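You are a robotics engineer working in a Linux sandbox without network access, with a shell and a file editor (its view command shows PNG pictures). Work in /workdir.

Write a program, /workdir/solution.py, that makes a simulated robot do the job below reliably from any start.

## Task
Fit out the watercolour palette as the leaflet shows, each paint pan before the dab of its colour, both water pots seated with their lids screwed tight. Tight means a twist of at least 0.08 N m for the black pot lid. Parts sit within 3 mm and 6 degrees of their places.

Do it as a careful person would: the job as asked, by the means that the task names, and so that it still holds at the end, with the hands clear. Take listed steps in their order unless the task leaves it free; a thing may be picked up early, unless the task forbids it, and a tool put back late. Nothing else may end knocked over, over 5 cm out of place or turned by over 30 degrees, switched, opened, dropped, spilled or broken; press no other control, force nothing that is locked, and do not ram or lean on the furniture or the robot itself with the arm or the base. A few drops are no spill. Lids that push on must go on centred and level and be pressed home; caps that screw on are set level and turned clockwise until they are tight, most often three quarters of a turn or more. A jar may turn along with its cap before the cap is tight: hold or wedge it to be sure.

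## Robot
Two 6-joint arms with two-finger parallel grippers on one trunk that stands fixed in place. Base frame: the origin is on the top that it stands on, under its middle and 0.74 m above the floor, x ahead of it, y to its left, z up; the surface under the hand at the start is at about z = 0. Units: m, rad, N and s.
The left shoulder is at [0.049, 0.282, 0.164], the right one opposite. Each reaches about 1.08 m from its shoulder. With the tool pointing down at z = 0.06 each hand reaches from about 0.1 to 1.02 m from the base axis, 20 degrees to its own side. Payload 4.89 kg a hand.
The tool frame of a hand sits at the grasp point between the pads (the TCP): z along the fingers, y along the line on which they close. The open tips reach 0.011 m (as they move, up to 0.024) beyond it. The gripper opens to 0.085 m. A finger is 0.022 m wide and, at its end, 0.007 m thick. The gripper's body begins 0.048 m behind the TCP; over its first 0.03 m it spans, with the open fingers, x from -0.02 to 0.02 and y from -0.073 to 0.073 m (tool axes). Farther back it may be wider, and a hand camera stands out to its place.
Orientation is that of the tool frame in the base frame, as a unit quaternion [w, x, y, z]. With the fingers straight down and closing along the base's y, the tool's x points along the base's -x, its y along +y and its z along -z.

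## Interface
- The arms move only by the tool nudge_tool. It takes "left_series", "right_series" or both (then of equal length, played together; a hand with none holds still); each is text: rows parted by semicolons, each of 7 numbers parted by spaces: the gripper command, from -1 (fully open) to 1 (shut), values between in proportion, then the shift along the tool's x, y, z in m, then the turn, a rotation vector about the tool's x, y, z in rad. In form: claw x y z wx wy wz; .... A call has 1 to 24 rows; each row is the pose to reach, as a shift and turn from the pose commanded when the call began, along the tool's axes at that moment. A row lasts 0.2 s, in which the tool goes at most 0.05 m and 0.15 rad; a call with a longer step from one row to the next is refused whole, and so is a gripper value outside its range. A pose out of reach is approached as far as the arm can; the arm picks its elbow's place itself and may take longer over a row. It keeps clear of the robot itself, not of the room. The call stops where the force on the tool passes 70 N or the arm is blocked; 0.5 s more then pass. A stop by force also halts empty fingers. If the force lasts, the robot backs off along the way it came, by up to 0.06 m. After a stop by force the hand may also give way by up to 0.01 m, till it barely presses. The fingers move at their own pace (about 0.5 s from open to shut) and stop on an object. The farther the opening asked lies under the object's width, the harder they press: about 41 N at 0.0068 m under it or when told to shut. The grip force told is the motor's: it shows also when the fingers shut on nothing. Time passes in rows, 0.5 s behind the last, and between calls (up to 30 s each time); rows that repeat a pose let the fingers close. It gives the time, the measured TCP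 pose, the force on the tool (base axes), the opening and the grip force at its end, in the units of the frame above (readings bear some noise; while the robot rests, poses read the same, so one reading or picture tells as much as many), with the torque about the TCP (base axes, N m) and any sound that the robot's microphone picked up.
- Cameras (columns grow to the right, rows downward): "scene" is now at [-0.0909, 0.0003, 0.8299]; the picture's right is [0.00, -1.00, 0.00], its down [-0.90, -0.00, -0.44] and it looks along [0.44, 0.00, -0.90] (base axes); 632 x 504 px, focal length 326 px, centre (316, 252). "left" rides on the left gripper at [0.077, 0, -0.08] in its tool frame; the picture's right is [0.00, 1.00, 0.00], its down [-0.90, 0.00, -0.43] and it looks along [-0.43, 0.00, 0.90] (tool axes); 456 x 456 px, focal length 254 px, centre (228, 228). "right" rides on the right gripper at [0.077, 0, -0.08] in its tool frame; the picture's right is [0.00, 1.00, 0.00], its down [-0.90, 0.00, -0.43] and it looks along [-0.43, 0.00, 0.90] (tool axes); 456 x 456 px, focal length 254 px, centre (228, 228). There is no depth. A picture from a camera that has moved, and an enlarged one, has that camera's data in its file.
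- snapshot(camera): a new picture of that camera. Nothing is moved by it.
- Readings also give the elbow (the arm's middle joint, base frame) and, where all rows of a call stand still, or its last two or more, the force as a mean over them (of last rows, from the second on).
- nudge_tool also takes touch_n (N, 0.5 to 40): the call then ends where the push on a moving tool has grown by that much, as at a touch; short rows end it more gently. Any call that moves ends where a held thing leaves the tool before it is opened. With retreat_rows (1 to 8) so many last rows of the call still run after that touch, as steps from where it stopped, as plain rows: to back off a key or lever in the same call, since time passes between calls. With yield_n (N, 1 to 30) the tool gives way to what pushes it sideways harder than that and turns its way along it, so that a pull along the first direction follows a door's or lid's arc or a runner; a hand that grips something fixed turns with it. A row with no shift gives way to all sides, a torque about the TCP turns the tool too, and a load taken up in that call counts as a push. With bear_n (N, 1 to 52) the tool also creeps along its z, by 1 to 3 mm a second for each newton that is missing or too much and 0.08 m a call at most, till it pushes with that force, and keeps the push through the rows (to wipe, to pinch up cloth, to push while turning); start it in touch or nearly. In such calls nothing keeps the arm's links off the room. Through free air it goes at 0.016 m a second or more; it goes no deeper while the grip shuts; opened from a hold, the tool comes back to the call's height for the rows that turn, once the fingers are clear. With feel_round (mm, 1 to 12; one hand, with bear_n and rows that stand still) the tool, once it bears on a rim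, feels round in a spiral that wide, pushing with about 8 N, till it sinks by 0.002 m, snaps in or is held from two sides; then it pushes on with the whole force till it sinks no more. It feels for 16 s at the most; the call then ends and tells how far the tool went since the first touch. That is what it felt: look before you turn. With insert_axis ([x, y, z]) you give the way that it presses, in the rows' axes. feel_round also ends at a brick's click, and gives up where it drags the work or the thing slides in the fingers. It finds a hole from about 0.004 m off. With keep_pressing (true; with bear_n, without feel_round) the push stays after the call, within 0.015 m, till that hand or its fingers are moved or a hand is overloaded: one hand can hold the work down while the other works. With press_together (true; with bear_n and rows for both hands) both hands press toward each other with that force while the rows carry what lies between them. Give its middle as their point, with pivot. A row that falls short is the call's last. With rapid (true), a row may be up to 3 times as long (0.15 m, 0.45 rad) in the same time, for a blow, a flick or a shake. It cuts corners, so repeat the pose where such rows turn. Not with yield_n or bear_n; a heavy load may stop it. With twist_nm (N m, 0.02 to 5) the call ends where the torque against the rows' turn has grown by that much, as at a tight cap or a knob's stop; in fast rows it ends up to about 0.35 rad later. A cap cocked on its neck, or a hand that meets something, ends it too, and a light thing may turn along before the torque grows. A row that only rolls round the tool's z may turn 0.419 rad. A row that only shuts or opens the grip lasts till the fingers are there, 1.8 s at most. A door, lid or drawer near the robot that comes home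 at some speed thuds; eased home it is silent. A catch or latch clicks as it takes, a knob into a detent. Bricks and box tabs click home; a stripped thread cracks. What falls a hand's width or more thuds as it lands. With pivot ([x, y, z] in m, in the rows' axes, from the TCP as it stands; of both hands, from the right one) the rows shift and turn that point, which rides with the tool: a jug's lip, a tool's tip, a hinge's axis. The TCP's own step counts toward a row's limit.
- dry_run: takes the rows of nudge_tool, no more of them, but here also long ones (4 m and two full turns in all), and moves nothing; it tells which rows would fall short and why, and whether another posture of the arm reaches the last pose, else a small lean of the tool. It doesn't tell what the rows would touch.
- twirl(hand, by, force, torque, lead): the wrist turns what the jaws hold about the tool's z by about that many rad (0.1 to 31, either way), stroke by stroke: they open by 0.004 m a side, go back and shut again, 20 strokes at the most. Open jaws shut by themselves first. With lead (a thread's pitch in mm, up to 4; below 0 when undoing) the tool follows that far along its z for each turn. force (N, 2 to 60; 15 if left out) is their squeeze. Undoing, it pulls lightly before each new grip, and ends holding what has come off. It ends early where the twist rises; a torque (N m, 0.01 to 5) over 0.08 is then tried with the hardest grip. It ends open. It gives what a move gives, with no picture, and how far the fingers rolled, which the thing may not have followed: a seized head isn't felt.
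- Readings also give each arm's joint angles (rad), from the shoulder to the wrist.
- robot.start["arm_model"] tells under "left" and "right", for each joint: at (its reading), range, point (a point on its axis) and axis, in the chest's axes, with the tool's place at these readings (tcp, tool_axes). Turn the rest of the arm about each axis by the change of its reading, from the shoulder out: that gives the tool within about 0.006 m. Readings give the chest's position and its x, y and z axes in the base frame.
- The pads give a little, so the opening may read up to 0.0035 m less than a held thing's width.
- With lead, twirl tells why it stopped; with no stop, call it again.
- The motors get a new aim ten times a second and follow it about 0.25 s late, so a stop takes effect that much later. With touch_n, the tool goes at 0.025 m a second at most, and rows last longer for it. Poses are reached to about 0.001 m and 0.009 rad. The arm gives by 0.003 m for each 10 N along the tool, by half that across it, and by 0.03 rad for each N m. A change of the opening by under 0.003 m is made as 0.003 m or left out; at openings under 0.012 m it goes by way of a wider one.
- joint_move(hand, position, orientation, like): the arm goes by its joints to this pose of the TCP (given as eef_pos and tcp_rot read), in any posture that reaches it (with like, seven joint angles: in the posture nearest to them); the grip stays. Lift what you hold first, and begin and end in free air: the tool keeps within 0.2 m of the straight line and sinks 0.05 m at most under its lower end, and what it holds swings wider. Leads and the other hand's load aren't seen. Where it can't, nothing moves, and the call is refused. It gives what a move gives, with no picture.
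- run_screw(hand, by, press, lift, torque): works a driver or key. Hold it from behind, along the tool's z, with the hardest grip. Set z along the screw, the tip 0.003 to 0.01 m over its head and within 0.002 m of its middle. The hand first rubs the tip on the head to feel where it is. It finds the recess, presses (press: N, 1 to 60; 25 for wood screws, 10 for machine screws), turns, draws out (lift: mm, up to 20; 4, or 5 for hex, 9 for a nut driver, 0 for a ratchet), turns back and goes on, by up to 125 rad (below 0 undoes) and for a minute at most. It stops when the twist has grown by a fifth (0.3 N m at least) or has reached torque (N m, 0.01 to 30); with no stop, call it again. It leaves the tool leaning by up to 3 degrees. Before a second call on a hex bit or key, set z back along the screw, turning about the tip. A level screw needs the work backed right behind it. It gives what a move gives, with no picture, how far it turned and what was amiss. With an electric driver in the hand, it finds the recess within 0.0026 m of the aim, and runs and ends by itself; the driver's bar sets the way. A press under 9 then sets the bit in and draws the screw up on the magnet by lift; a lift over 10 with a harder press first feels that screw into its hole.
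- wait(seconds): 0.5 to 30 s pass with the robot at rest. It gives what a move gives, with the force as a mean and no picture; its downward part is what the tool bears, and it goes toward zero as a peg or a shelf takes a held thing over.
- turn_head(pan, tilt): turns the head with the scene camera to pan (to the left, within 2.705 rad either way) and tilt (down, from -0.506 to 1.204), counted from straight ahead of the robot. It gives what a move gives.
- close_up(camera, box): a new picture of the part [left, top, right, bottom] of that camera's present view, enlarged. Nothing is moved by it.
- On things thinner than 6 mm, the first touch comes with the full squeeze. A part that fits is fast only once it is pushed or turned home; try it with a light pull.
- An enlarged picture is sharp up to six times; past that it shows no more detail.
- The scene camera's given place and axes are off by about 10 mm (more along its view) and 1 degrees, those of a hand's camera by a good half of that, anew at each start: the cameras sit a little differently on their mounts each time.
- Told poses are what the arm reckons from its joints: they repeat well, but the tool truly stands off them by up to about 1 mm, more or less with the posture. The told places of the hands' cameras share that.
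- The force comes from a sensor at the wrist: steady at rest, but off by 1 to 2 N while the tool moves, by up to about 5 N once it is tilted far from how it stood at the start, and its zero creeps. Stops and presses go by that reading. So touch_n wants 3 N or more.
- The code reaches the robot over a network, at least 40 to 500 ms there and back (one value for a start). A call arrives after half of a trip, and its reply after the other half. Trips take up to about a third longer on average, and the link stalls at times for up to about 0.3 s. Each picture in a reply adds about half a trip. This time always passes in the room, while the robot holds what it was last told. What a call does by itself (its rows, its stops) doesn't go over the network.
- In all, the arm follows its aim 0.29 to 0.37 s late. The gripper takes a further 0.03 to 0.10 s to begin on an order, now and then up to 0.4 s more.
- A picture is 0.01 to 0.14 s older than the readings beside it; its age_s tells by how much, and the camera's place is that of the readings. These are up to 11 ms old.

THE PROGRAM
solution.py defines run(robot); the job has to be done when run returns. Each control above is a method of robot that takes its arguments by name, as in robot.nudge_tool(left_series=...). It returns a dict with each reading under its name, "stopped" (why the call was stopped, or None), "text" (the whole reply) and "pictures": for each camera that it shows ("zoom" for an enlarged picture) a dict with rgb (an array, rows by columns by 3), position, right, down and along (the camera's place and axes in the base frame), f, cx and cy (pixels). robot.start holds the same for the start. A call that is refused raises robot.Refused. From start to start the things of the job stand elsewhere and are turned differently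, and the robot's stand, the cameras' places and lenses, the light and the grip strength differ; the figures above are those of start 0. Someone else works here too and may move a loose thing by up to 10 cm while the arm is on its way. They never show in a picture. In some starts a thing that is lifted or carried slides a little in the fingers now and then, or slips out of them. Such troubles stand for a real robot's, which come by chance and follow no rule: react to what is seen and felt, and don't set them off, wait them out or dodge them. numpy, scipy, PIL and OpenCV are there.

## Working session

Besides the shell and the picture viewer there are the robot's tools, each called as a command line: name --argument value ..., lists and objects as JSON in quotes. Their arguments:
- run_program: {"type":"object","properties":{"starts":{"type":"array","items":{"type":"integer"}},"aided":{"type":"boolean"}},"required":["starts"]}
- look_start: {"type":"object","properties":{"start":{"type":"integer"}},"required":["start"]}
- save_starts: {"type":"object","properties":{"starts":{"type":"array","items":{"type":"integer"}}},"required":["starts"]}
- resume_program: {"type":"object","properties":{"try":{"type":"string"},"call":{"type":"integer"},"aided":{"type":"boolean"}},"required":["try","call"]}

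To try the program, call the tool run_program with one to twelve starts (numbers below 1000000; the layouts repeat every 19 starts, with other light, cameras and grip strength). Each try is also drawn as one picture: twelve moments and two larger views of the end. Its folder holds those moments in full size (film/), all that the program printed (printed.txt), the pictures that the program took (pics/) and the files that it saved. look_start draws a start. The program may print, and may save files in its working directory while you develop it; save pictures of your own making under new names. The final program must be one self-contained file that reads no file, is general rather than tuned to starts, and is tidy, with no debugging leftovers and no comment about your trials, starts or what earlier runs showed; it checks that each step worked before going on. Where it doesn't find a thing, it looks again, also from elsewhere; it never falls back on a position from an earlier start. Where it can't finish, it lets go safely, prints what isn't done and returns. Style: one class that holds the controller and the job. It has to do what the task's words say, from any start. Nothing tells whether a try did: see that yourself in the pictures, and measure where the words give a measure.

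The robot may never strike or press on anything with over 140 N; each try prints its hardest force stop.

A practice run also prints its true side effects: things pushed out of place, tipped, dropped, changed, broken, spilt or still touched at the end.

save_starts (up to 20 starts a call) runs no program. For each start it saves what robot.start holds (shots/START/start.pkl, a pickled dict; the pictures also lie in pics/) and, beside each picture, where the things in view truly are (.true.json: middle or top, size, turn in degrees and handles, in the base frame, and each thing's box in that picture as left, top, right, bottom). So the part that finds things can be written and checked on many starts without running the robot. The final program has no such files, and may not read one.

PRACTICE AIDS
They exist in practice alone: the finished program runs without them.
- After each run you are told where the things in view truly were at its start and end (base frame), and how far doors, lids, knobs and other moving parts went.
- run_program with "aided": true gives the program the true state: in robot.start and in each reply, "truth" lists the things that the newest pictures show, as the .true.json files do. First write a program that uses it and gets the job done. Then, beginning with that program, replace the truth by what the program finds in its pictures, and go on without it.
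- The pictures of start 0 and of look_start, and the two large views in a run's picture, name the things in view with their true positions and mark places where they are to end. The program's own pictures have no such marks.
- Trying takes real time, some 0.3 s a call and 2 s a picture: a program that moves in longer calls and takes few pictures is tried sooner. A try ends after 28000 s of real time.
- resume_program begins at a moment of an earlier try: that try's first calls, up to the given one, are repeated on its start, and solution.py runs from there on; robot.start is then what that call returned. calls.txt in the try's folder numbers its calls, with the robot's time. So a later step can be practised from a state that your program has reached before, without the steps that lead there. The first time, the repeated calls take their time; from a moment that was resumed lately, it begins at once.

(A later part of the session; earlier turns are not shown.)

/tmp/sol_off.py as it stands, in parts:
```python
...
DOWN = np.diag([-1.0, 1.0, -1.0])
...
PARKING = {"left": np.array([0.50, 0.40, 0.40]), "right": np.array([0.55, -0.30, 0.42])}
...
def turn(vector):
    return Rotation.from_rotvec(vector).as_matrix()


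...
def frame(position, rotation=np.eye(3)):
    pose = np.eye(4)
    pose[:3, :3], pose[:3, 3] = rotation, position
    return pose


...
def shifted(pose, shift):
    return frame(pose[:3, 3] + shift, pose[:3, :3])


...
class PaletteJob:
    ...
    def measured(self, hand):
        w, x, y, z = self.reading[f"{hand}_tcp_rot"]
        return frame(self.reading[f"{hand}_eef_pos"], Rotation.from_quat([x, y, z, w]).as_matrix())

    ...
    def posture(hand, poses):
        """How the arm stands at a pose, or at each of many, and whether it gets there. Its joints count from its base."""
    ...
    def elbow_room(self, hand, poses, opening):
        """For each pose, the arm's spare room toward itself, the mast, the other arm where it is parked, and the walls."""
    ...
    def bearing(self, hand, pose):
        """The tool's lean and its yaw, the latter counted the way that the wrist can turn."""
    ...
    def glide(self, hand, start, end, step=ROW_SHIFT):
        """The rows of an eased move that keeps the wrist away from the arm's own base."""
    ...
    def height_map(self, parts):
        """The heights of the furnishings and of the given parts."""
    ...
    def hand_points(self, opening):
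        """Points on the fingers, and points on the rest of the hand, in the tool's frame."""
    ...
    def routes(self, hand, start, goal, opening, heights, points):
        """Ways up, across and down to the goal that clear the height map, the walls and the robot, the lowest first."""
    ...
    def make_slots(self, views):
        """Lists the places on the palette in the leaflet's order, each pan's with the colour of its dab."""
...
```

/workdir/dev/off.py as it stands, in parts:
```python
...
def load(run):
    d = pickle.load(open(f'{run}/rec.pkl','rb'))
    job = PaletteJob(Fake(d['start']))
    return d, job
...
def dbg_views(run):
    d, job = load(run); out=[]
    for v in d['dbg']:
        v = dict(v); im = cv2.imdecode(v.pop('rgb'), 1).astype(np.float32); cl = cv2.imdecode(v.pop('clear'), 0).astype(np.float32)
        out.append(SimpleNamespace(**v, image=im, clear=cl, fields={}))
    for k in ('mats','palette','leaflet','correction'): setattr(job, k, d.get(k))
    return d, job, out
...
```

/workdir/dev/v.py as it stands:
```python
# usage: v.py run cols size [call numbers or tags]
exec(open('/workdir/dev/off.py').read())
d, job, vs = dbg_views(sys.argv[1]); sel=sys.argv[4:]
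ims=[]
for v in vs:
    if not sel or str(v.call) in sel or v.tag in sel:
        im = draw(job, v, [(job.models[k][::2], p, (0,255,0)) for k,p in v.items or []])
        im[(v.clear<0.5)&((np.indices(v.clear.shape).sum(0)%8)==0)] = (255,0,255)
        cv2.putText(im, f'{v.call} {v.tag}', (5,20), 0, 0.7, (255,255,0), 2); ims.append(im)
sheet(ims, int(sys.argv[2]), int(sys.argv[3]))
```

```bash
cd /workdir; for s in 0 9 10 11 12 14 16 17; do echo == $s; grep -E "FAILED|STOP|SOUND|FEEL|STOCK|NONE|confirm" runs/018_start$s/log.txt | cut -c1-190; done
```

```text
== 0
   66 #60 STOCK [ 0.35 -0.33  0.01] r0.22 views 3 cpu 13 gone [] new 7 [] missing {'pan': 12, 'dish': 1}
   95 #83 STOCK [0.34 0.3  0.01] r0.22 views 3 cpu 6 gone [] new 12 ['pan@[193 437  15] tilt 28 ag 0.98 ev 0.39', 'pan@[512 404  10] tilt 90 ag 0.86 ev 0.19'] missing {'dish': 1}
  282 #216   FEEL 6.0s d[ 1.9  1.3 -4.8] r[-0.6 -0.4  0.6] ['the left tool went since the first touch: [0.0019, 0.0009, -0.0048]']
  486 #382   go FAILED left [0.18 0.46 0.08] [-0.38 -0.68 -0.62]
  486 #382   pick FAILED
  887 #660 STOCK [0.34 0.3  0.01] r0.20 views 3 cpu 6 gone [] new 0 [] missing {'dish': 1}
  906 #681 STOCK [0.34 0.3  0.01] r0.22 views 3 cpu 7 gone [] new 0 [] missing {'dish': 1}
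  929 #704 STOCK [ 0.36 -0.33  0.01] r0.22 views 3 cpu 4 gone [] new 1 ['dish@[ 367 -454   18] tilt 0 ag 0.89 ev 0.35'] missing {}
 1007 #771 STOCK [ 0.3  -0.02  0.01] r0.18 views 3 cpu 1 gone [] new 0 [] missing {}
== 9
   63 #60 STOCK [ 0.33 -0.33  0.01] r0.22 views 3 cpu 13 gone [] new 8 [] missing {'pan': 12}
   91 #83 STOCK [0.35 0.3  0.01] r0.22 views 3 cpu 5 gone [] new 12 ['pan@[194 326  14] tilt 22 ag 0.97 ev 0.43', 'pan@[396 432  15] tilt 26 ag 0.98 ev 0.40'] missing {}
  106 #90   holds FAILED 0.032 0.0201 at [265.7 275.8  38.2]
  119 #113 STOCK [0.27 0.28 0.01] r0.13 views 3 cpu 1 gone [] new 1 ['pan@[296 206  17] tilt 1 ag 0.87 ev 0.30'] missing {}
  119 #113   pick FAILED
  372 #312   FEEL 6.7s d[-0.3 -0.4 -3.3] r[0.9 0.7 0.4] ['the left tool went since the first touch: [-0.0002, -0.0001, -0.0032]']
  495 #405   FEEL 7.3s d[-1.6 -0.1 -2.5] r[-0.1 -0.8  0.1] ['the left tool went since the first touch: [-0.0015, -0.0005, 0.0003]']
  541 #442   holds FAILED 0.032 0.0201 at [294.7 369.1  48.1]
  557 #465 STOCK [0.29 0.37 0.01] r0.13 views 3 cpu 1 gone [] new 1 ['pan@[289 369  18] tilt 1 ag 0.91 ev 0.34'] missing {}
  557 #465   pick FAILED
  756 #596   STOP fell short
  756 #596   go FAILED right [ 0.44 -0.45  0.08] [ 0.04  0.04 -1.  ]
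  756 #596   pick FAILED
  968 #736   FEEL 8.7s d[ 0.1 -1.8 -2.4] r[0.6 0.1 0.1] ['the right tool went since the first touch: [0.0, -0.0017, -0.0021]']
  986 #764 STOCK [ 0.32 -0.03  0.01] r0.18 views 3 cpu 1 gone [] new 0 [] missing {}
== 10
   60 #55   go FAILED right [ 0.39 -0.32  0.32] [-0.21  0.28 -0.94]
   64 #62 STOCK [ 0.32 -0.23  0.01] r0.22 views 3 cpu 10 gone [] new 8 ['lid@[334 -97  15] tilt 30 ag 0.90 ev 0.33', 'dish@[ 452 -362   17] tilt 21 ag 0.84 ev 0.33'] missing {'pan': 12}
   89 #85 STOCK [0.34 0.41 0.01] r0.22 views 3 cpu 3 gone [] new 12 ['pan@[219 539  13] tilt 22 ag 0.88 ev 0.36', 'pan@[503 384  13] tilt 22 ag 0.97 ev 0.42'] missing {}
  125 #112   pick FAILED
  187 #154   FEEL 8.0s d[ 0.7 -3.2 -5. ] r[-0.2 -0.  -0. ] ['the left tool went since the first touch: [0.0007, -0.0032, -0.0049]']
  292 #226   FEEL 8.3s d[-0.7 -3.4 -4.6] r[-0.1  0.1 -0. ] ['the left tool went since the first touch: [-0.0006, -0.0034, -0.0049]']
  389 #298   FEEL 6.3s d[ 1.2 -0.7 -4.6] r[-1.2  1.2  0. ] ['the left tool went since the first touch: [0.0011, -0.0009, -0.0046]']
  429 #324   FEEL 7.8s d[ 1.1 -3.9 -5.2] r[-0.4  0.2  0.8] ['the left tool went since the first touch: [0.0009, -0.0037, -0.0049]']
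  910 #682 STOCK [0.32 0.08 0.01] r0.18 views 3 cpu 1 gone [] new 0 [] missing {}
== 11
   66 #63 STOCK [ 0.36 -0.33  0.01] r0.22 views 3 cpu 9 gone [] new 8 [] missing {'pan': 12}
   90 #86 STOCK [0.35 0.3  0.01] r0.22 views 3 cpu 3 gone [] new 12 ['pan@[516 310  13] tilt 19 ag 0.95 ev 0.41', 'pan@[384 437  13] tilt 19 ag 0.92 ev 0.39', 'pan@[433 162  16] tilt 28 ag 0
  124 #105   FEEL 6.7s d[-0.6 -1.5 -3.7] r[ 0.7 -0.5  0.2] ['the left tool went since the first touch: [-0.0007, -0.0016, -0.0037]']
  191 #153   FEEL 6.7s d[-1.8 -0.9 -3.2] r[0.6 0.  1. ] ['the left tool went since the first touch: [-0.0019, -0.001, -0.0031]']
  258 #210   pick FAILED
  472 #381   holds FAILED 0.032 0.0197 at [285.9 357.5  40. ]
  486 #404 STOCK [0.28 0.36 0.01] r0.13 views 3 cpu 1 gone [] new 1 ['pan@[239 387  17] tilt 0 ag 0.95 ev 0.38'] missing {}
  486 #404   pick FAILED
  520 #433   pick FAILED
  865 #663   FEEL 8.3s d[ 1.  -0.1 -1.7] r[-0.6  0.4  2.7] ['the right tool went since the first touch: [0.0008, -0.0002, -0.0016]']
  901 #688   FEEL 7.2s d[ 0.  -1.3 -1.9] r[0.1 0.3 1.3] ['the right tool went since the first touch: [0.0001, -0.0012, -0.0018]']
  918 #715 STOCK [ 0.26 -0.02  0.01] r0.18 views 3 cpu 1 gone [] new 0 [] missing {}
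== 12
   73 #62 STOCK [ 0.35 -0.33  0.01] r0.22 views 3 cpu 50 gone [] new 8 ['pot@[ 190 -204   24] tilt 15 ag 0.90 ev 0.34'] missing {'pan': 12}
  120 #85 STOCK [0.35 0.3  0.01] r0.22 views 3 cpu 7 gone [] new 12 ['pan@[206 437  13] tilt 24 ag 0.96 ev 0.43', 'pan@[418 431  13] tilt 22 ag 0.96 ev 0.40', 'pan@[272 439  12] tilt 20 ag 0
  193 #127   FEEL 5.6s d[-0.6 -0.7  0.1] r[0.5 0.2 0.5] ['the left tool went since the first touch: [-0.0005, -0.0006, 0.0002]']
  194 #128   press FAILED d[ 0.38 -1.23  2.52] r[0.6 0.3 0.5] F [-0.5 -1.1  1.7] calls 7
  535 #382   again FAILED ag 0.21 d[0. 0. 0.] r[0. 0. 0.]
  550 #403 confirm pan@[206 437  13] tilt 24 None ag 0.23 n 348 d[0. 0. 0.] r[0. 0. 0.]
  550 #403 STOCK [0.21 0.44 0.01] r0.13 views 3 cpu 4 gone ['pan@[206 437  13] tilt 24'] new 1 ['pan@[187 435  10] tilt 90 ag 0.94 ev 0.19'] missing {}
  550 #403   pick FAILED
 1180 #833 STOCK [ 0.32 -0.02  0.01] r0.18 views 3 cpu 1 gone [] new 0 [] missing {}
== 14
   83 #53   go FAILED right [ 0.42 -0.43  0.32] [-0.21  0.28 -0.94]
   90 #60 STOCK [ 0.34 -0.34  0.01] r0.22 views 3 cpu 19 gone [] new 8 [] missing {'pan': 12}
  138 #84 STOCK [0.35 0.3  0.01] r0.22 views 3 cpu 12 gone [] new 12 ['pan@[343 443  12] tilt 31 ag 0.96 ev 0.39', 'pan@[249 434  15] tilt 26 ag 0.93 ev 0.36', 'pan@[458 153  10] tilt 90 ag 
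  310 #164   FEEL 7.6s d[-1.4 -1.1 -2.7] r[-0.1 -0.1  0.7] ['the left tool went since the first touch: [-0.0013, -0.0008, -0.0026]']
  559 #305   FEEL 6.6s d[-1.3  0.5 -2.8] r[ 0.1 -0.7  0.5] ['the left tool went since the first touch: [-0.0011, 0.0004, 0.0003]']
  606 #330   FEEL 7.1s d[-2.5  1.5 -3.2] r[-0.7  0.   0.1] ['the left tool went since the first touch: [-0.0018, 0.0014, -0.0028]']
 1293 #714 STOCK [ 0.3  -0.05  0.01] r0.18 views 3 cpu 1 gone [] new 0 [] missing {}
== 16
   61 #54   go FAILED right [ 0.39 -0.34  0.32] [-0.21  0.28 -0.94]
   64 #61 STOCK [ 0.31 -0.25  0.01] r0.22 views 3 cpu 7 gone [] new 8 [] missing {'pan': 12}
   86 #84 STOCK [0.35 0.39 0.01] r0.22 views 3 cpu 7 gone [] new 12 ['pan@[409 529  15] tilt 30 ag 0.91 ev 0.38'] missing {}
  181 #150   FEEL 7.5s d[ 1.2 -1.2 -4.6] r[ 0.3 -0.8  0.2] ['the left tool went since the first touch: [0.0014, -0.001, -0.0048]']
  271 #222   FEEL 8.2s d[-2.  -1.1 -3.6] r[ 0.9  0.4 -0.4] ['the left tool went since the first touch: [-0.002, -0.0011, 0.0]']
  509 #414   go FAILED right [ 0.13 -0.27  0.08] [-0.22 -0.53 -0.82]
  509 #414   pick FAILED
  880 #684 STOCK [0.3  0.09 0.01] r0.18 views 3 cpu 1 gone [] new 0 [] missing {}
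== 17
   83 #60 STOCK [ 0.32 -0.34  0.01] r0.22 views 3 cpu 3 gone [] new 8 [] missing {'pan': 12}
  110 #83 STOCK [0.35 0.29 0.01] r0.22 views 3 cpu 10 gone [] new 12 ['pan@[492 411  15] tilt 28 ag 0.96 ev 0.41', 'pan@[441 413  16] tilt 31 ag 0.96 ev 0.42', 'pan@[278 443  11] tilt 89 ag 
  314 #201   STOP stopped in row 4 (left hand): the held thing left the tool; the commanded pose is now the measured one
  314 #201   go FAILED left [0.3  0.08 0.09] [ 0.  0. -1.]
  314 #201   holds FAILED 0.032 0.0199 at [356.7 437.3  84.7]
  332 #223 STOCK [0.36 0.44 0.01] r0.13 views 3 cpu 1 gone [] new 1 ['pan@[355 468   8] tilt 1 ag 0.96 ev 0.35'] missing {}
  482 #312   FEEL 6.9s d[-1.6 -0.3 -2.5] r[ 0.4 -1.2 -0.1] ['the left tool went since the first touch: [-0.0016, -0.0004, -0.0024]']
  711 #464   again FAILED ag 0.16 d[0. 0. 0.] r[0. 0. 0.]
  716 #471   go FAILED right [ 0.58 -0.35  0.2 ] [-0.52 -0.04 -0.85]
  716 #471   go FAILED right [ 0.5  -0.43  0.22] [-0.21  0.28 -0.94]
  722 #478   go FAILED right [ 0.57 -0.42  0.21] [-0.47  0.26 -0.84]
  730 #486 confirm pot@[ 430 -363   28] tilt 0 None ag 0.03 n 420 d[0. 0. 0.] r[0. 0. 0.]
  730 #486 STOCK [ 0.43 -0.36  0.01] r0.13 views 3 cpu 1 gone ['pot@[ 430 -363   28] tilt 0'] new 1 ['pot@[ 429 -278   28] tilt 0 ag 0.90 ev 0.32'] missing {}
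  730 #486   pick FAILED
 1204 #758 STOCK [0.32 0.   0.01] r0.18 views 3 cpu 1 gone [] new 0 [] missing {}
```

```bash
cd /workdir; export OMP_NUM_THREADS=1 OPENBLAS_NUM_THREADS=1; sed -n 118,129p runs/018_start18/log.txt | cut -c1-200; cat dev/q3.py; cat dev/p2.py | head -40
```

```text
  610 #417   palette ag [0.83 0.83] n 191 d[ 0.05 -0.09  0.  ] r[0.  0.  0.1]
  610 #417 PLAN lid of water pot 1 try 1 lid@[ 221 -190   16] tilt 3 right cost 0.95 w 0.037 lean 18/20 
  617 #421   again ag 0.96 d[0.8  0.16 0.14] r[-0.4 -0.1 -0. ]
  630 #429   held ag [0.73 0.85 0.85 0.85 0.86 0.72] d[ 0.01  0.38 -0.3 ] r[0.  5.3 0. ]
  630 #430   palette ag [0.9 0.9] n 111 d[ 0.11 -0.45  0.  ] r[0. 0. 0.]
  638 #434   push 1.9s d[ 0.4 -0.2 -0.3] r[-0.   0.2 -0.2] []
  640 #435   press d[ 0.04 -0.03 -0.31] r[-0.   0.2  0.3] F [ 0.8 -0.3  6.3] calls 5
  645 #439   again ag 0.93 d[-0.62 -0.1   0.09] r[-0.1 -0.3 -0. ]
  645 #440   palette ag [0.89 0.89] n 166 d[-0.03  0.18  0.  ] r[ 0.  0. -0.]
  720 #472   tighten True zero -0.01 [-0.07, 0.01, 0.07, 0.08, 0.08, 0.11, 0.12, 0.13]
  724 #474   screw [(68.3, [2.1, 0.5, 4.0], 0.02), (67.5, [0.3, 0.2, 3.2], 0.01), (65.7, [-0.1, -0.2, 3.8], 0.02), (64.9, [1.4, 1.5, 1.3], -0.07)]
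  724 #474 PLAN lid of water pot 2 try 1 lid@[ 328 -227   16] tilt 3 right cost 0.52 w 0.037 lean 3/0 
import pickle,sys,numpy as np
d=pickle.load(open(f'runs/{sys.argv[1]}/rec.pkl','rb'))
for a in sys.argv[2:]:
    n,kw,r=d['log'][int(a)-1]
    h='left' if 'left_series' in kw else 'right'
    rows=kw.get(h+'_series','').split(';')
    print('--',a,n,{k:v for k,v in kw.items() if 'series' not in k},len(rows),rows[-1])
    if isinstance(r,str): print(r); continue
    print('  ',r.get('t'),[l for l in r['text'].split('\n') if not any(l.startswith(p) for p in ('left_','right_','chest','head','t:'))][:4])
    if h+'_eef_pos' in r: print('  ',r[h+'_eef_pos'],r[h+'_force'],r[h+'_gripper_width'],r[h+'_joint angles'])
exec(open('/workdir/dev/off.py').read())
s=int(sys.argv[1]); name=sys.argv[2]
d, job = load(RUNS[s]); r = pickle.load(open(f'/tmp/found{s}.pkl','rb'))
job.palette, job.leaflet, job.mats = d['palette'], d['leaflet'], r['mats']; job.walls = pickle.load(open('/tmp/walls.pkl','rb'))[s]
job.make_slots([]); job.parts = r['found']['left'] + r['found']['right']
part=[p for p in job.parts if p.name.startswith(name)][0]
print(part.pose, job.mats['left'][:3,3]); 
for p in job.others(part):
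    if gap(p.pose,part.pose)[0]<0.1: print(p.name,p.pose[:3,3])
for label,parts in (('all',job.others(part)),('alone',[])):
  tight,medium,ample=job.surroundings(parts)
  for hand in SIDE:
    for g in job.grips['pan']:
        tools=part.pose@g.poses; lean=np.arccos(-tools[:,2,2]); raised=tools.copy(); raised[:,2,3]+=HOVER
        a=lean<1.2; b=job.posture(hand,tools).fine&job.posture(hand,raised).fine
        fingers, body = (np.vstack(points) for points in zip(job.hand_points(g.width), job.hand_points(g.width + GRIP_PLAY)))
        c=job.headroom(tight,tools,fingers)>0.0012; e=job.headroom(medium,tools,body)>0.003
        room=np.minimum(job.elbow_room(hand,tools,g.width+GRIP_PLAY),job.elbow_room(hand,raised,g.width+GRIP_PLAY))
        ok=a&b&c&e
        print(label,hand,g.width,a.sum(),(a&b).sum(),(a&b&c).sum(),ok.sum(),'best room',np.sort(room[ok])[::-1][:4], np.degrees(lean[ok][np.argsort(-room[ok])[:4]]), 'room alone',room[a&b].max(initial=-1))
```

View /workdir/runs/018_start18/film.png

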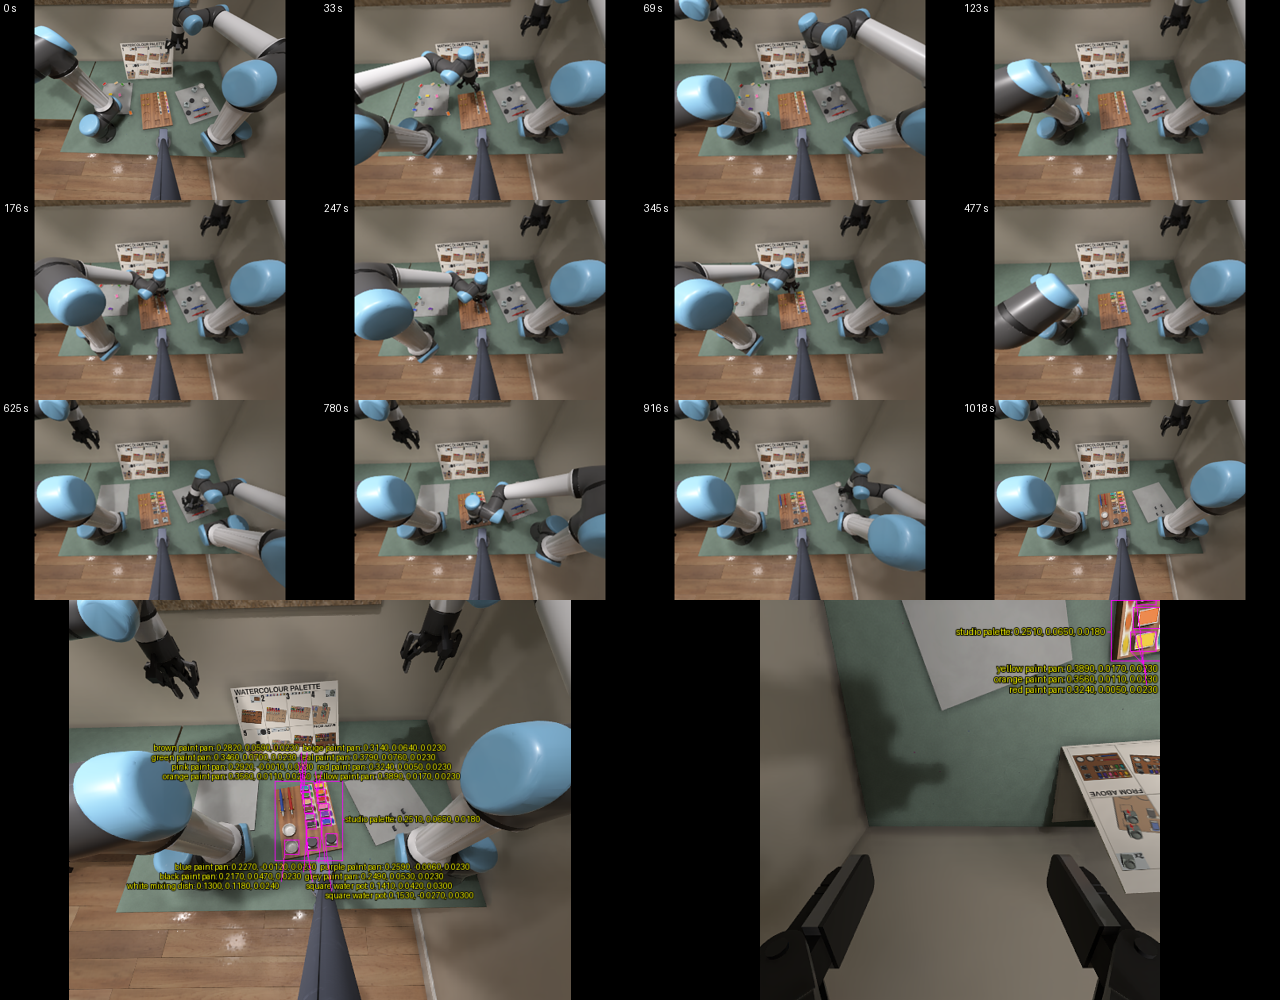

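```bash
cd /workdir; export OMP_NUM_THREADS=1 OPENBLAS_NUM_THREADS=1; cat > dev/g1.py <<'E'
exec(open('/workdir/dev/off.py').read())
d,job,vs=dbg_views('runs/018_start18'); job.make_slots([])
job.walls=pickle.load(open('/tmp/walls.pkl','rb'))[18]
for n,kw,r in d['log'][:474]:
    if isinstance(r,dict): job.reading.update(r)
hand='right'; start=job.measured(hand); job.aim[hand]=start
print(start, job.reading['right_joint angles'], job.reading['right_gripper_width'])
job.parts=[p for p in d['parts'] if p.kind in('pan','pot')]
opening=0.046
points=np.vstack(job.hand_points(opening)*2); heights=job.height_map(job.parts)
print('room start',job.elbow_room(hand,start[None],opening), job.posture(hand,start).roll, job.bearing(hand,start))
for yaw in range(0,360,45):
    goal=frame((0.33,-0.23,0.08),turn(0.05*Y)@turn(np.radians(yaw)*Z)@DOWN)
    p=job.posture(hand,goal)
    g=np.array(job.glide(hand,shifted(start,0.05*Z),shifted(goal,0.08*Z)))
    print(yaw,p.fine,round(p.roll,2),job.elbow_room(hand,goal[None],opening),len(list(job.routes(hand,start,goal,opening,heights,points))), job.posture(hand,g).fine.all(), job.elbow_room(hand,g,opening).min())
goal=frame(PARKING[hand],DOWN); print(len(list(job.routes(hand,start,goal,opening,heights,points))))
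E
python dev/g1.py
```

```text
[[-0.218  -0.9759  0.0103  0.152 ]
 [-0.9759  0.218   0.0031 -0.026 ]
 [-0.0053 -0.0094 -0.9999  0.1102]
 [ 0.      0.      0.      1.    ]] [1.007, -0.075, 0.0, 2.293, 2.225, 1.578, -0.344] 0.0459
room start [0.0208] 0.3427704498444612 [ 0.0031 -0.0103  0.      1.351 ]
0 True -0.19 [0.0257] 0 True -0.027723579185889025
45 True 0.6 [0.0257] 0 True -0.026513321703070303
90 True 1.38 [0.0257] 0 True -0.026513321703070303
135 True 2.17 [0.0257] 0 True -0.027707418637359704
180 False 2.95 [0.0257] 0 False -0.027746159851553875
225 True -2.54 [0.0257] 0 True -0.02777599962258609
270 True -1.76 [0.0257] 0 True -0.027683571429691856
315 True -0.97 [0.0257] 0 True -0.0275849734943176
0
```

```bash
cd /workdir; export OMP_NUM_THREADS=1 OPENBLAS_NUM_THREADS=1; cat >> dev/g1.py <<'E'
print(job.walls)
walls=job.walls
for goal in (frame((0.33,-0.23,0.08),DOWN),frame(PARKING[hand],DOWN)):
    g=np.array(job.glide(hand,start,goal))
    job.walls=walls; a=job.elbow_room(hand,g,opening); job.walls=[]; b=job.elbow_room(hand,g,opening)
    print(np.c_[g[:,:3,3],a,b])
job.walls=walls
for k in range(474,480):
    n,kw,r=d['log'][k]; print(n,r.get('right_eef_pos'),r['text'][:100])
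xs=np.arange(0.1,0.62,0.04); ys=np.arange(0.12,-0.5,-0.04)
for z in (0.11,0.2,0.3):
    P=np.array([frame((x,y,z),DOWN) for y in ys for x in xs])
    R=np.where(job.posture(hand,P).fine,job.elbow_room(hand,P,opening)*1000,-999).reshape(len(ys),len(xs)).round().astype(int)
    print(z,xs); 
    for y,row in zip(ys,R): print(f'{y:5.2f}',' '.join(f'{v:5d}' for v in row))
E
python dev/g1.py | tail -n +15
```

```text
[namespace(outward=array([ 1.    , -0.0003, -0.    ]), level=np.float64(0.7659014088482021)), namespace(outward=array([-0.0003, -1.    ,  0.    ]), level=np.float64(0.5087656686557889))]
[[ 0.1609 -0.0362  0.1087  0.016   0.0257]
 [ 0.1787 -0.0566  0.1057  0.008   0.0257]
 [ 0.1965 -0.077   0.1027  0.0026  0.0257]
 [ 0.2143 -0.0974  0.0996  0.0001  0.0257]
 [ 0.2321 -0.1178  0.0966  0.0006  0.0257]
 [ 0.2499 -0.1382  0.0936  0.0041  0.0257]
 [ 0.2677 -0.1586  0.0906  0.0095  0.0257]
 [ 0.2855 -0.179   0.0876  0.0168  0.0257]
 [ 0.3033 -0.1994  0.0845  0.0256  0.0257]
 [ 0.3211 -0.2198  0.0815  0.0257  0.0257]
 [ 0.33   -0.23    0.08    0.0257  0.0257]]
[[ 0.1673 -0.0365  0.1221  0.0092  0.0257]
 [ 0.1979 -0.0576  0.1459 -0.0075  0.0257]
 [ 0.2285 -0.0787  0.1698 -0.0154  0.0257]
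 [ 0.2592 -0.0998  0.1936 -0.0152  0.0257]
 [ 0.2898 -0.1208  0.2174 -0.0089  0.0257]
 [ 0.3204 -0.1419  0.2413  0.0007  0.0257]
 [ 0.351  -0.163   0.2651  0.0124  0.0257]
 [ 0.3816 -0.1841  0.2889  0.0245  0.0257]
 [ 0.4122 -0.2052  0.3128  0.0257  0.0257]
 [ 0.4428 -0.2262  0.3366  0.0257  0.0257]
 [ 0.4735 -0.2473  0.3604  0.0257  0.0257]
 [ 0.5041 -0.2684  0.3843  0.0257  0.0257]
 [ 0.5347 -0.2895  0.4081  0.0257  0.0257]
 [ 0.55   -0.3     0.42    0.0248  0.0257]]
dry_run None every row is in reach
nudge_tool [0.3293, -0.225, 0.0806] t: 740.3
left_eef_pos: [0.4989, 0.4006, 0.4013]
left_tcp_rot: [-0.002, -0.002, 1.0, 0.002]
left_forc
wait [0.3292, -0.225, 0.0806] t: 741.6
left_eef_pos: [0.4989, 0.4006, 0.4013]
left_tcp_rot: [-0.002, -0.002, 1.0, 0.002]
left_forc
close_up None 4.07 times; it has an f, cx and cy of its own
dry_run None every row is in reach
nudge_tool [0.3294, -0.2261, 0.0368] t: 745.4
left_eef_pos: [0.4989, 0.4005, 0.4013]
left_tcp_rot: [-0.001, -0.002, 1.0, 0.002]
left_forc
0.11 [0.1  0.14 0.18 0.22 0.26 0.3  0.34 0.38 0.42 0.46 0.5  0.54 0.58]
 0.12    -3     5    25    26    26    26    26    26    26    26    26    26    26
 0.08    11    26    26    26    26    26    26    26    26    26    26    26    26
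 0.04     1    26    26    26    26    26    26    26    26    26    26    26    26
-0.00   -13    26    26    26    26    26    26    26    26    26    26    26    26
-0.04    -5     6    20    26    26    26    26    26    26    26    26    26    26
-0.08   -46   -30   -11     8    26    26    26    26    26    26    26    26    26
-0.12   -87   -64   -39   -14     9    26    26    26    26    26    26    26    26
-0.16  -124   -92   -59   -29    -3    18    26    26    26    26    26    26    26
-0.20  -147  -103   -63   -30    -4    17    26    26    26    26    26    26    26
-0.24  -130   -78   -38    -9    12    26    26    26    26    26    26    26    26
-0.28  -999  -999   -29     2    26    26    26    26    26    26    26    26    26
-0.32  -999  -999  -999   -24    15    18    15    14    12    11    10     9     9
-0.36  -999  -999  -999   -37     2     2    -5   -10   -14   -17   -19   -21   -22
-0.40  -999  -999  -999  -999     0   -11   -24   -32   -38   -43   -47   -50   -52
-0.44  -999  -999  -999  -999   -36   -24   -41   -53   -62   -69   -74   -79   -82
-0.48  -999  -999  -999   -65   -27   -39   -60   -74   -86   -94  -101  -107  -111
0.2 [0.1  0.14 0.18 0.22 0.26 0.3  0.34 0.38 0.42 0.46 0.5  0.54 0.58]
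 0.12    24    26    26    26    26    26    26    26    26    26    26    26    26
 0.08    21    26    26    26    26    26    26    26    26    26    26    26    26
 0.04     9    26    26    26    26    26    26    26    26    26    26    26    26
-0.00   -15    -5     8    23    26    26    26    26    26    26    26    26    26
-0.04   -54   -40   -23    -5    14    26    26    26    26    26    26    26    26
-0.08   -91   -73   -51   -29    -7    13    26    26    26    26    26    26    26
-0.12  -125  -101   -74   -47   -22     1    20    26    26    26    26    26    26
-0.16  -151  -118   -85   -54   -27    -4    15    26    26    26    26    26    26
-0.20  -159  -116   -78   -46   -20     1    18    26    26    26    26    26    26
-0.24  -129   -79   -42   -16     4    19    26    26    26    26    26    26    26
-0.28  -999  -999    26    26    26    26    26    26    26    26    26    26    26
-0.32  -999  -999  -999    26    22    18    15    14    12    11    10     9     9
-0.36  -999  -999  -999     4    13     2    -5   -10   -14   -17   -19   -21   -22
-0.40  -999  -999  -999  -999     9   -11   -24   -32   -38   -43   -47   -50   -52
-0.44  -999  -999  -999  -999   -39   -24   -41   -53   -62   -69   -74   -79   -82
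-0.48  -999  -999  -999   -56   -31   -39   -60   -74   -86   -94  -101  -107  -111
0.3 [0.1  0.14 0.18 0.22 0.26 0.3  0.34 0.38 0.42 0.46 0.5  0.54 0.58]
 0.12    23    26    26    26    26    26    26    26    26    26    26    26    26
 0.08    26    26    26    26    26    26    26    26    26    26    26    26    26
 0.04     0     8    19    26    26    26    26    26    26    26    26    26    26
-0.00   -38   -27   -13     3    19    26    26    26    26    26    26    26    26
-0.04   -73   -59   -42   -23    -4    15    26    26    26    26    26    26    26
-0.08  -106   -88   -66   -44   -22    -1    18    26    26    26    26    26    26
-0.12  -134  -110   -84   -57   -33   -11     9    26    26    26    26    26    26
-0.16  -153  -121   -89   -60   -34   -12     7    23    26    26    26    26    26
-0.20  -154  -113   -77   -48   -24    -4    13    26    26    26    26    26    26
-0.24  -120   -73   -39   -15     4    18    26    26    26    26    26    26    26
-0.28  -999  -999    26    26    26    26    26    26    26    26    26    26    26
-0.32  -999  -999  -999    26    22    18    15    14    12    11    10     9     9
-0.36  -999  -999  -999    26    13     2    -5   -10   -14   -17   -19   -21   -22
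-0.40  -999  -999  -999  -999     9   -11   -24   -32   -38   -43   -47   -50   -52
-0.44  -999  -999  -999  -999   -31   -24   -41   -53   -62   -69   -74   -79   -82
-0.48  -999  -999  -999   -35   -27   -39   -60   -74   -86   -94  -101  -107  -111
```

```bash
cd /workdir; export OMP_NUM_THREADS=1 OPENBLAS_NUM_THREADS=1; grep -B5 -A3 "FEEL" runs/018_start10/log.txt | cut -c1-150; cat dev/h1.py dev/h4.py
```

```text
  152 #135 PLAN paint pan 3 try 1 pan@[370 451  16] tilt 0 left cost 1.36 w 0.032 lean 0/0 
  159 #139   again ag 0.94 d[ 0.14  0.67 -0.31] r[-0.6  0.5  0. ]
  171 #147   held ag [0.65 0.65 0.77 0.69 0.6  0.57] d[0.   1.19 2.27] r[ 0.  -0.1  0.2]
  171 #148   palette ag [0.77 0.77] n 342 d[-0.09 -0.03  0.  ] r[ 0.  0. -0.]
  178 #152   push 1.7s d[ 0.2 -0.1 -0.1] r[0. 0. 0.] []
  187 #154   FEEL 8.0s d[ 0.7 -3.2 -5. ] r[-0.2 -0.  -0. ] ['the left tool went since the first touch: [0.0007, -0.0032, -0.0049]']
  188 #155   press d[ 0.68 -3.16 -2.12] r[-0.3 -0.3  0.1] F [ 0.9 -2.7  1. ] calls 7
  192 #159   again ag 0.99 d[-0.59  2.79 -0.66] r[ 1.   0.4 -0.3]
  192 #160   palette ag [0.79 0.79] n 454 d[ 0.07 -0.63  0.  ] r[ 0.   0.  -0.2]
--
  256 #207 PLAN paint pan 6 try 1 pan@[319 337  17] tilt 1 left cost 0.92 w 0.032 lean 1/0 
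  263 #211   again ag 0.88 d[ 0.18  0.41 -0.48] r[-0.6  0.3 -0.7]
  276 #219   held ag [0.88 0.88 0.88 0.89 0.65 0.59] d[0.01 1.27 1.69] r[-0.3  0.3  0.5]
  276 #220   palette ag [0.79 0.79] n 414 d[0.01 0.08 0.  ] r[ 0.  0. -0.]
  283 #224   push 1.7s d[ 0.1 -0.1 -0.1] r[ 0.2 -0.1 -0. ] []
  292 #226   FEEL 8.3s d[-0.7 -3.4 -4.6] r[-0.1  0.1 -0. ] ['the left tool went since the first touch: [-0.0006, -0.0034, -0.0049]']
  293 #227   press d[ 0.33 -3.   -1.63] r[-0.3  0.   0.1] F [ 0.1 -1.3  1. ] calls 7
  297 #231   again ag 0.99 d[-0.52  2.31 -0.52] r[ 0.7 -0.   0.1]
  297 #232   palette ag [0.76 0.76] n 429 d[ 0.12 -0.89  0.  ] r[ 0.   0.  -0.1]
--
  358 #279 PLAN paint pan 9 try 1 pan@[433 388  16] tilt 0 left cost 0.92 w 0.032 lean 0/0 
  363 #283   again ag 0.94 d[ 0.69  0.33 -0.18] r[-0.   0.6  0.1]
  374 #291   held ag [0.77 0.76 0.7  0.72 0.59 0.63] d[0.01 0.61 0.7 ] r[ 0.3 -1.  -0.3]
  374 #292   palette ag [0.86 0.86] n 295 d[ 0.05 -0.13  0.  ] r[0. 0. 0.]
  381 #296   push 1.7s d[ 0.2 -0.1 -0.2] r[ 0.2 -0.2 -0. ] []
  389 #298   FEEL 6.3s d[ 1.2 -0.7 -4.6] r[-1.2  1.2  0. ] ['the left tool went since the first touch: [0.0011, -0.0009, -0.0046]']
  390 #299   press d[ 0.91 -0.76 -1.02] r[-1.2  1.1 -0.3] F [-0.1  0.4  0.6] calls 7
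  395 #304   again ag 0.99 d[-0.19  1.57 -0.49] r[ 0.7  0.  -0.1]
  395 #305   palette ag [0.85 0.85] n 367 d[-0.02 -0.03  0.  ] r[ 0.  0. -0.]
  395 #305 PLAN paint pan 10 try 1 pan@[422 533  16] tilt 1 left cost 0.91 w 0.032 lean 1/0 
  401 #309   again ag 0.96 d[ 0.59  0.81 -0.37] r[ 0.2 -0.1 -0.2]
  413 #317   held ag [0.21 0.89 0.89 0.21 0.89 0.75] d[0.   1.28 4.54] r[ 0.1 -1.  -0. ]
  413 #318   palette ag [0.87 0.87] n 341 d[-0.04 -0.03  0.  ] r[ 0.  0. -0.]
  420 #322   push 1.7s d[ 0.2 -0.2 -0.2] r[ 0.2 -0.2 -0. ] []
  429 #324   FEEL 7.8s d[ 1.1 -3.9 -5.2] r[-0.4  0.2  0.8] ['the left tool went since the first touch: [0.0009, -0.0037, -0.0049]']
  430 #325   press d[ 1.25 -3.74 -2.27] r[-0.1  0.6  0.7] F [-1.4 -2.4  1.4] calls 7
  434 #329   again ag 0.99 d[-0.82  2.46 -0.56] r[0.5 0.  0.5]
  434 #330   palette ag [0.86 0.86] n 395 d[-0.01 -1.48  0.  ] r[0.  0.  0.1]
exec(open('/workdir/dev/off.py').read())
np.set_printoptions(precision=1)
KEY={'pan':'pan','pot':'water pot','dish':'dish','brush':'brush','lid':'lid'}
def true_near(r,kind,pos):
    c=[t for t in r.get('truth',[]) if KEY[kind] in t['name'] and np.linalg.norm(np.subtract(t['centre'],pos))<0.03]
    return min(c,key=lambda t:np.linalg.norm(np.subtract(t['centre'],pos))) if c else None
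if __name__=='__main__':
  for run in sys.argv[1:]:
    d,job,vs=dbg_views('runs/'+run); print('==',run); prev=None
    for v in vs:
        if v.tag not in('held','again'): continue
        kind,pose=v.items[0]; t=true_near(d['log'][v.call-1][2],kind,pose[:3,3])
        if t is None: continue
        tp=np.array(t['centre'])
        if v.tag=='again': prev=(tp,pose,v.call); continue
        # tool pose when fingers closed
        g=[r for n,kw,r in d['log'][prev[2]:v.call] if n=='nudge_tool' and 'touch_n' in kw]
        if not g: continue
        r=g[0]; h=v.camera; w,x,y,z=r[h+'_tcp_rot']; T=frame(r[h+'_eef_pos'],Rotation.from_quat([x,y,z,w]).as_matrix())
        at_grasp=carry(inverse(T),prev[0]); now=carry(inverse(v.tool),tp); est=carry(inverse(v.tool),pose[:3,3])
        print(v.call,kind,'again err',(prev[1][:3,3]-prev[0])@T[:3,:3]*1000,'slide',(now-at_grasp)*1000,'held err',(est-now)*1000)
__name__='x'; exec(open('/workdir/dev/h1.py').read())
import collections
E=collections.defaultdict(list)
for run in sys.argv[1:]:
    d,job,vs=dbg_views('runs/'+run); prev=None
    for v in vs:
        if v.tag not in('held','again'): continue
        kind,pose=v.items[0]; t=true_near(d['log'][v.call-1][2],kind,pose[:3,3])
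        if v.tag=='again': prev=(pose,v.call,t); continue
        if t is None or prev is None: continue
        g=[r for n,kw,r in d['log'][prev[1]:v.call] if n=='nudge_tool' and 'touch_n' in kw]
        if not g: continue
        r=g[0]; h=v.camera; w,x,y,z=r[h+'_tcp_rot']; T=frame(r[h+'_eef_pos'],Rotation.from_quat([x,y,z,w]).as_matrix())
        grip=inverse(prev[0])@T; pt=prev[2]; prev=None
        job.load=SimpleNamespace(hand=h,part=SimpleNamespace(kind=kind),grip=grip,width=v.opening-0.004)
        job.close_view=lambda *a:v; job.hide_fingers=lambda v:v
        ok=job.look_in_hand()
        now=carry(inverse(v.tool),np.array(t['centre'])); est=inverse(job.load.grip)[:3,3]; old=carry(inverse(v.tool),pose[:3,3]); pri=inverse(grip)[:3,3]
        E[kind].append(np.r_[est-now,old-now,pri-now]*1000)
        if np.abs(est-now).max()>0.0015 or np.abs(pri-now).max()>0.002: print(run,v.call,kind,ok,'new',(est-now)*1000,'old',(old-now)*1000,'prior',(pri-now)*1000)
np.set_printoptions(precision=2)
for k,e in E.items(): print(k,len(e),'median',np.median(e,0),'\n     rms',np.sqrt(np.mean(np.square(e),0)))
```

```bash
cd /workdir; export OMP_NUM_THREADS=1 OPENBLAS_NUM_THREADS=1; python dev/h1.py 018_start10 018_start14 018_start9; python dev/v.py runs/018_start10 4 340 139 147 211 219 283 291 309 317
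```

```text
== 018_start10
97 pan again err [-1.3  0.6  0.6] slide [-1.2  1.6  0.4] held err [-0.5 -0.1  1.5]
124 pan again err [-0.5  1.1  1.2] slide [-1.5  1.8  0.7] held err [ 1.3 -0.3 -0.2]
147 pan again err [-1.8  0.1  1.1] slide [-1.4  0.1  0.1] held err [-1.2  1.   2.5]
172 pan again err [-1.1  0.1  0.8] slide [-0.9  0.5 -0.2] held err [ 1.5  0.4 -0.8]
196 pan again err [-0.8  0.9  0.2] slide [-1.1  1.6 -0.8] held err [0.2 0.7 1. ]
219 pan again err [-1.6 -0.4  0.9] slide [-2.   1.3  0.6] held err [-0.5  0.5  1.8]
245 pan again err [-1.1 -0.8  1. ] slide [ 0.1 -1.5  0.5] held err [-1.4  1.9  1. ]
268 pan again err [-1.2  0.5  0.9] slide [-1.   0.2  0.1] held err [-1.   0.9  2.3]
291 pan again err [-0.8  1.2  0.8] slide [-0.5  2.3  0.8] held err [-0.5 -0.3  0.7]
317 pan again err [-1.7  0.   1.2] slide [-1.3 -0.   3.6] held err [-0.8  1.   2.2]
342 pan again err [-0.2  1.1  1. ] slide [-1.3  1.2  0.3] held err [ 0.8  1.3 -0.2]
365 pan again err [-0.   0.6  0.6] slide [-1.3  1.7 -0.7] held err [ 1.5  0.  -1.1]
390 pot again err [-0.9 -0.5  0.7] slide [-0.6 -0.7  0.3] held err [-1.3 -0.5  1.1]
414 pot again err [-0.7 -0.9  0.4] slide [-0.3 -1.5  0.5] held err [-0.7 -0.3 -0.2]
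628 dish again err [-0.8  0.3 -0.3] slide [ 1.   0.4 -0.1] held err [-2.4 -0.3  2.7]
648 dish again err [-1.1  0.1 -0.4] slide [ 0.3 -1.   0.2] held err [-1.6  0.3  1.5]
== 018_start14
96 pan again err [-2.2 -0.8  1.9] slide [-1.4  1.1  0.8] held err [-1.1 -0.9  0.4]
115 pan again err [-1.6  1.1  0.8] slide [-1.6 -0.   0.8] held err [ 0.3  2.2 -1.1]
134 pan again err [-0.2 -1.  -0.6] slide [ 1.4 -1.  -0.8] held err [-2.   1.2  0.8]
157 pan again err [0.3 1.2 1.2] slide [0.6 1.3 1.1] held err [-0.3  1.1 -0.1]
183 pan again err [-1.1  1.8  0.9] slide [0.7 1.9 0.9] held err [-2.2  1.3  0.6]
207 pan again err [-2.   0.8  0.6] slide [-0.6  1.1  0.2] held err [-1.3  1.   0.1]
230 pan again err [-1.9  0.5  0.7] slide [-0.   0.3  0.8] held err [-2.3  0.8  1. ]
256 pan again err [ 0.4  0.5 -0.1] slide [ 0.5  0.8 -0.8] held err [-0.3  0.3 -1.3]
279 pan again err [-0.  2.  1.] slide [-0.2  1.9  1.2] held err [-0.1  1.4 -0.3]
298 pan again err [-1.7  1.3  1.4] slide [-1.2  2.3  0.4] held err [-1.   0.8  0.3]
323 pan again err [-0.5  1.9  1. ] slide [0.5 2.1 0.8] held err [-0.7  1.2  0.3]
349 pan again err [-1.8  0.8  0.8] slide [0.8 0.7 0.5] held err [-3.2  1.1  1.5]
372 pan again err [-1.7  1.6  1.1] slide [0.4 1.6 0.3] held err [-2.   0.8  0.5]
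396 pan again err [-1.6  1.7  1. ] slide [-0.6  2.5  0.3] held err [-1.4  0.9  0.3]
419 pan again err [-1.6  1.1  1.3] slide [-0.4  1.4  0.4] held err [-1.1  1.3  0.2]
445 pot again err [0.1 0.1 0.7] slide [ 0.2 -0.7  0.1] held err [-1.1  0.8  1.3]
468 pot again err [-0.4 -0.   0.6] slide [-0.  -1.  -0.1] held err [-0.4  0.8  1.5]
681 dish again err [0.3 0.3 0.1] slide [ 0.3 -0.7  0.5] held err [ 0.1  0.9 -0.5]
== 018_start9
125 pan again err [-0.7  0.7  0.2] slide [-0.1  0.5  0.6] held err [-1.2  0.1  0.5]
148 pan again err [-0.2  0.8  0.8] slide [0.5 0.2 1. ] held err [-0.6  0.8 -0. ]
171 pan again err [-0.1  0.7  0.7] slide [ 0.  -0.2  0.5] held err [-0.7  1.   0.6]
194 pan again err [-0.1  1.4  0.7] slide [0.7 0.  0.1] held err [-1.4  1.4  0.8]
217 pan again err [ 0.1  0.6 -0.4] slide [0.5 0.5 0.6] held err [-0.6  1.   0.2]
236 pan again err [-1.2 -0.   1.1] slide [-0.1 -0.9  0.2] held err [-1.   1.2  0.2]
259 pan again err [-0.6  1.1 -0.4] slide [-0.4 -0.2  0.5] held err [-0.1  1.1  1.7]
263 pan again err [-0.6  1.1 -0.4] slide [-0.  -0.6  0.4] held err [-0.5  1.4  1.7]
282 pan again err [-0.8  1.6  1.3] slide [0.7 0.2 2.7] held err [-1.3  1.5  0.9]
305 pan again err [-0.3  1.2  1.2] slide [0.1 1.3 0.1] held err [0.2 0.1 1.3]
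331 pan again err [-0.1 -0.6  0.3] slide [ 0.7 -1.   0.5] held err [-1.1  0.4  1.4]
355 pan again err [-0.2  0.4 -0.2] slide [-0.  -0.2  1.1] held err [-0.4  0.1 -1.1]
379 pan again err [-0.2  0.9  0.8] slide [0.2 0.6 0.3] held err [-0.7  0.1  1.1]
398 pan again err [-0.8  0.7  1.4] slide [-0.7  0.9  0.2] held err [ 0.1  0.  -0.2]
423 pan again err [-0.5  0.6  1.2] slide [ 0.1 -0.5  0.8] held err [-0.5  0.9 -0.2]
478 pan again err [0.8 0.5 0. ] slide [ 0.4 -0.8  1.6] held err [-1.5  1.4  1.2]
503 pot again err [ 0.1 -0.1  0.5] slide [ 0.9  0.6 -0.5] held err [-0.4 -0.3  1.2]
526 pot again err [-0.3  0.7  0.6] slide [-0.1  0.6 -0.5] held err [-0.4  0.4  1.5]
706 dish again err [-0.3 -0.1 -0.1] slide [-0.5 -0.3 -0.2] held err [0.1 0.  0.5]
```

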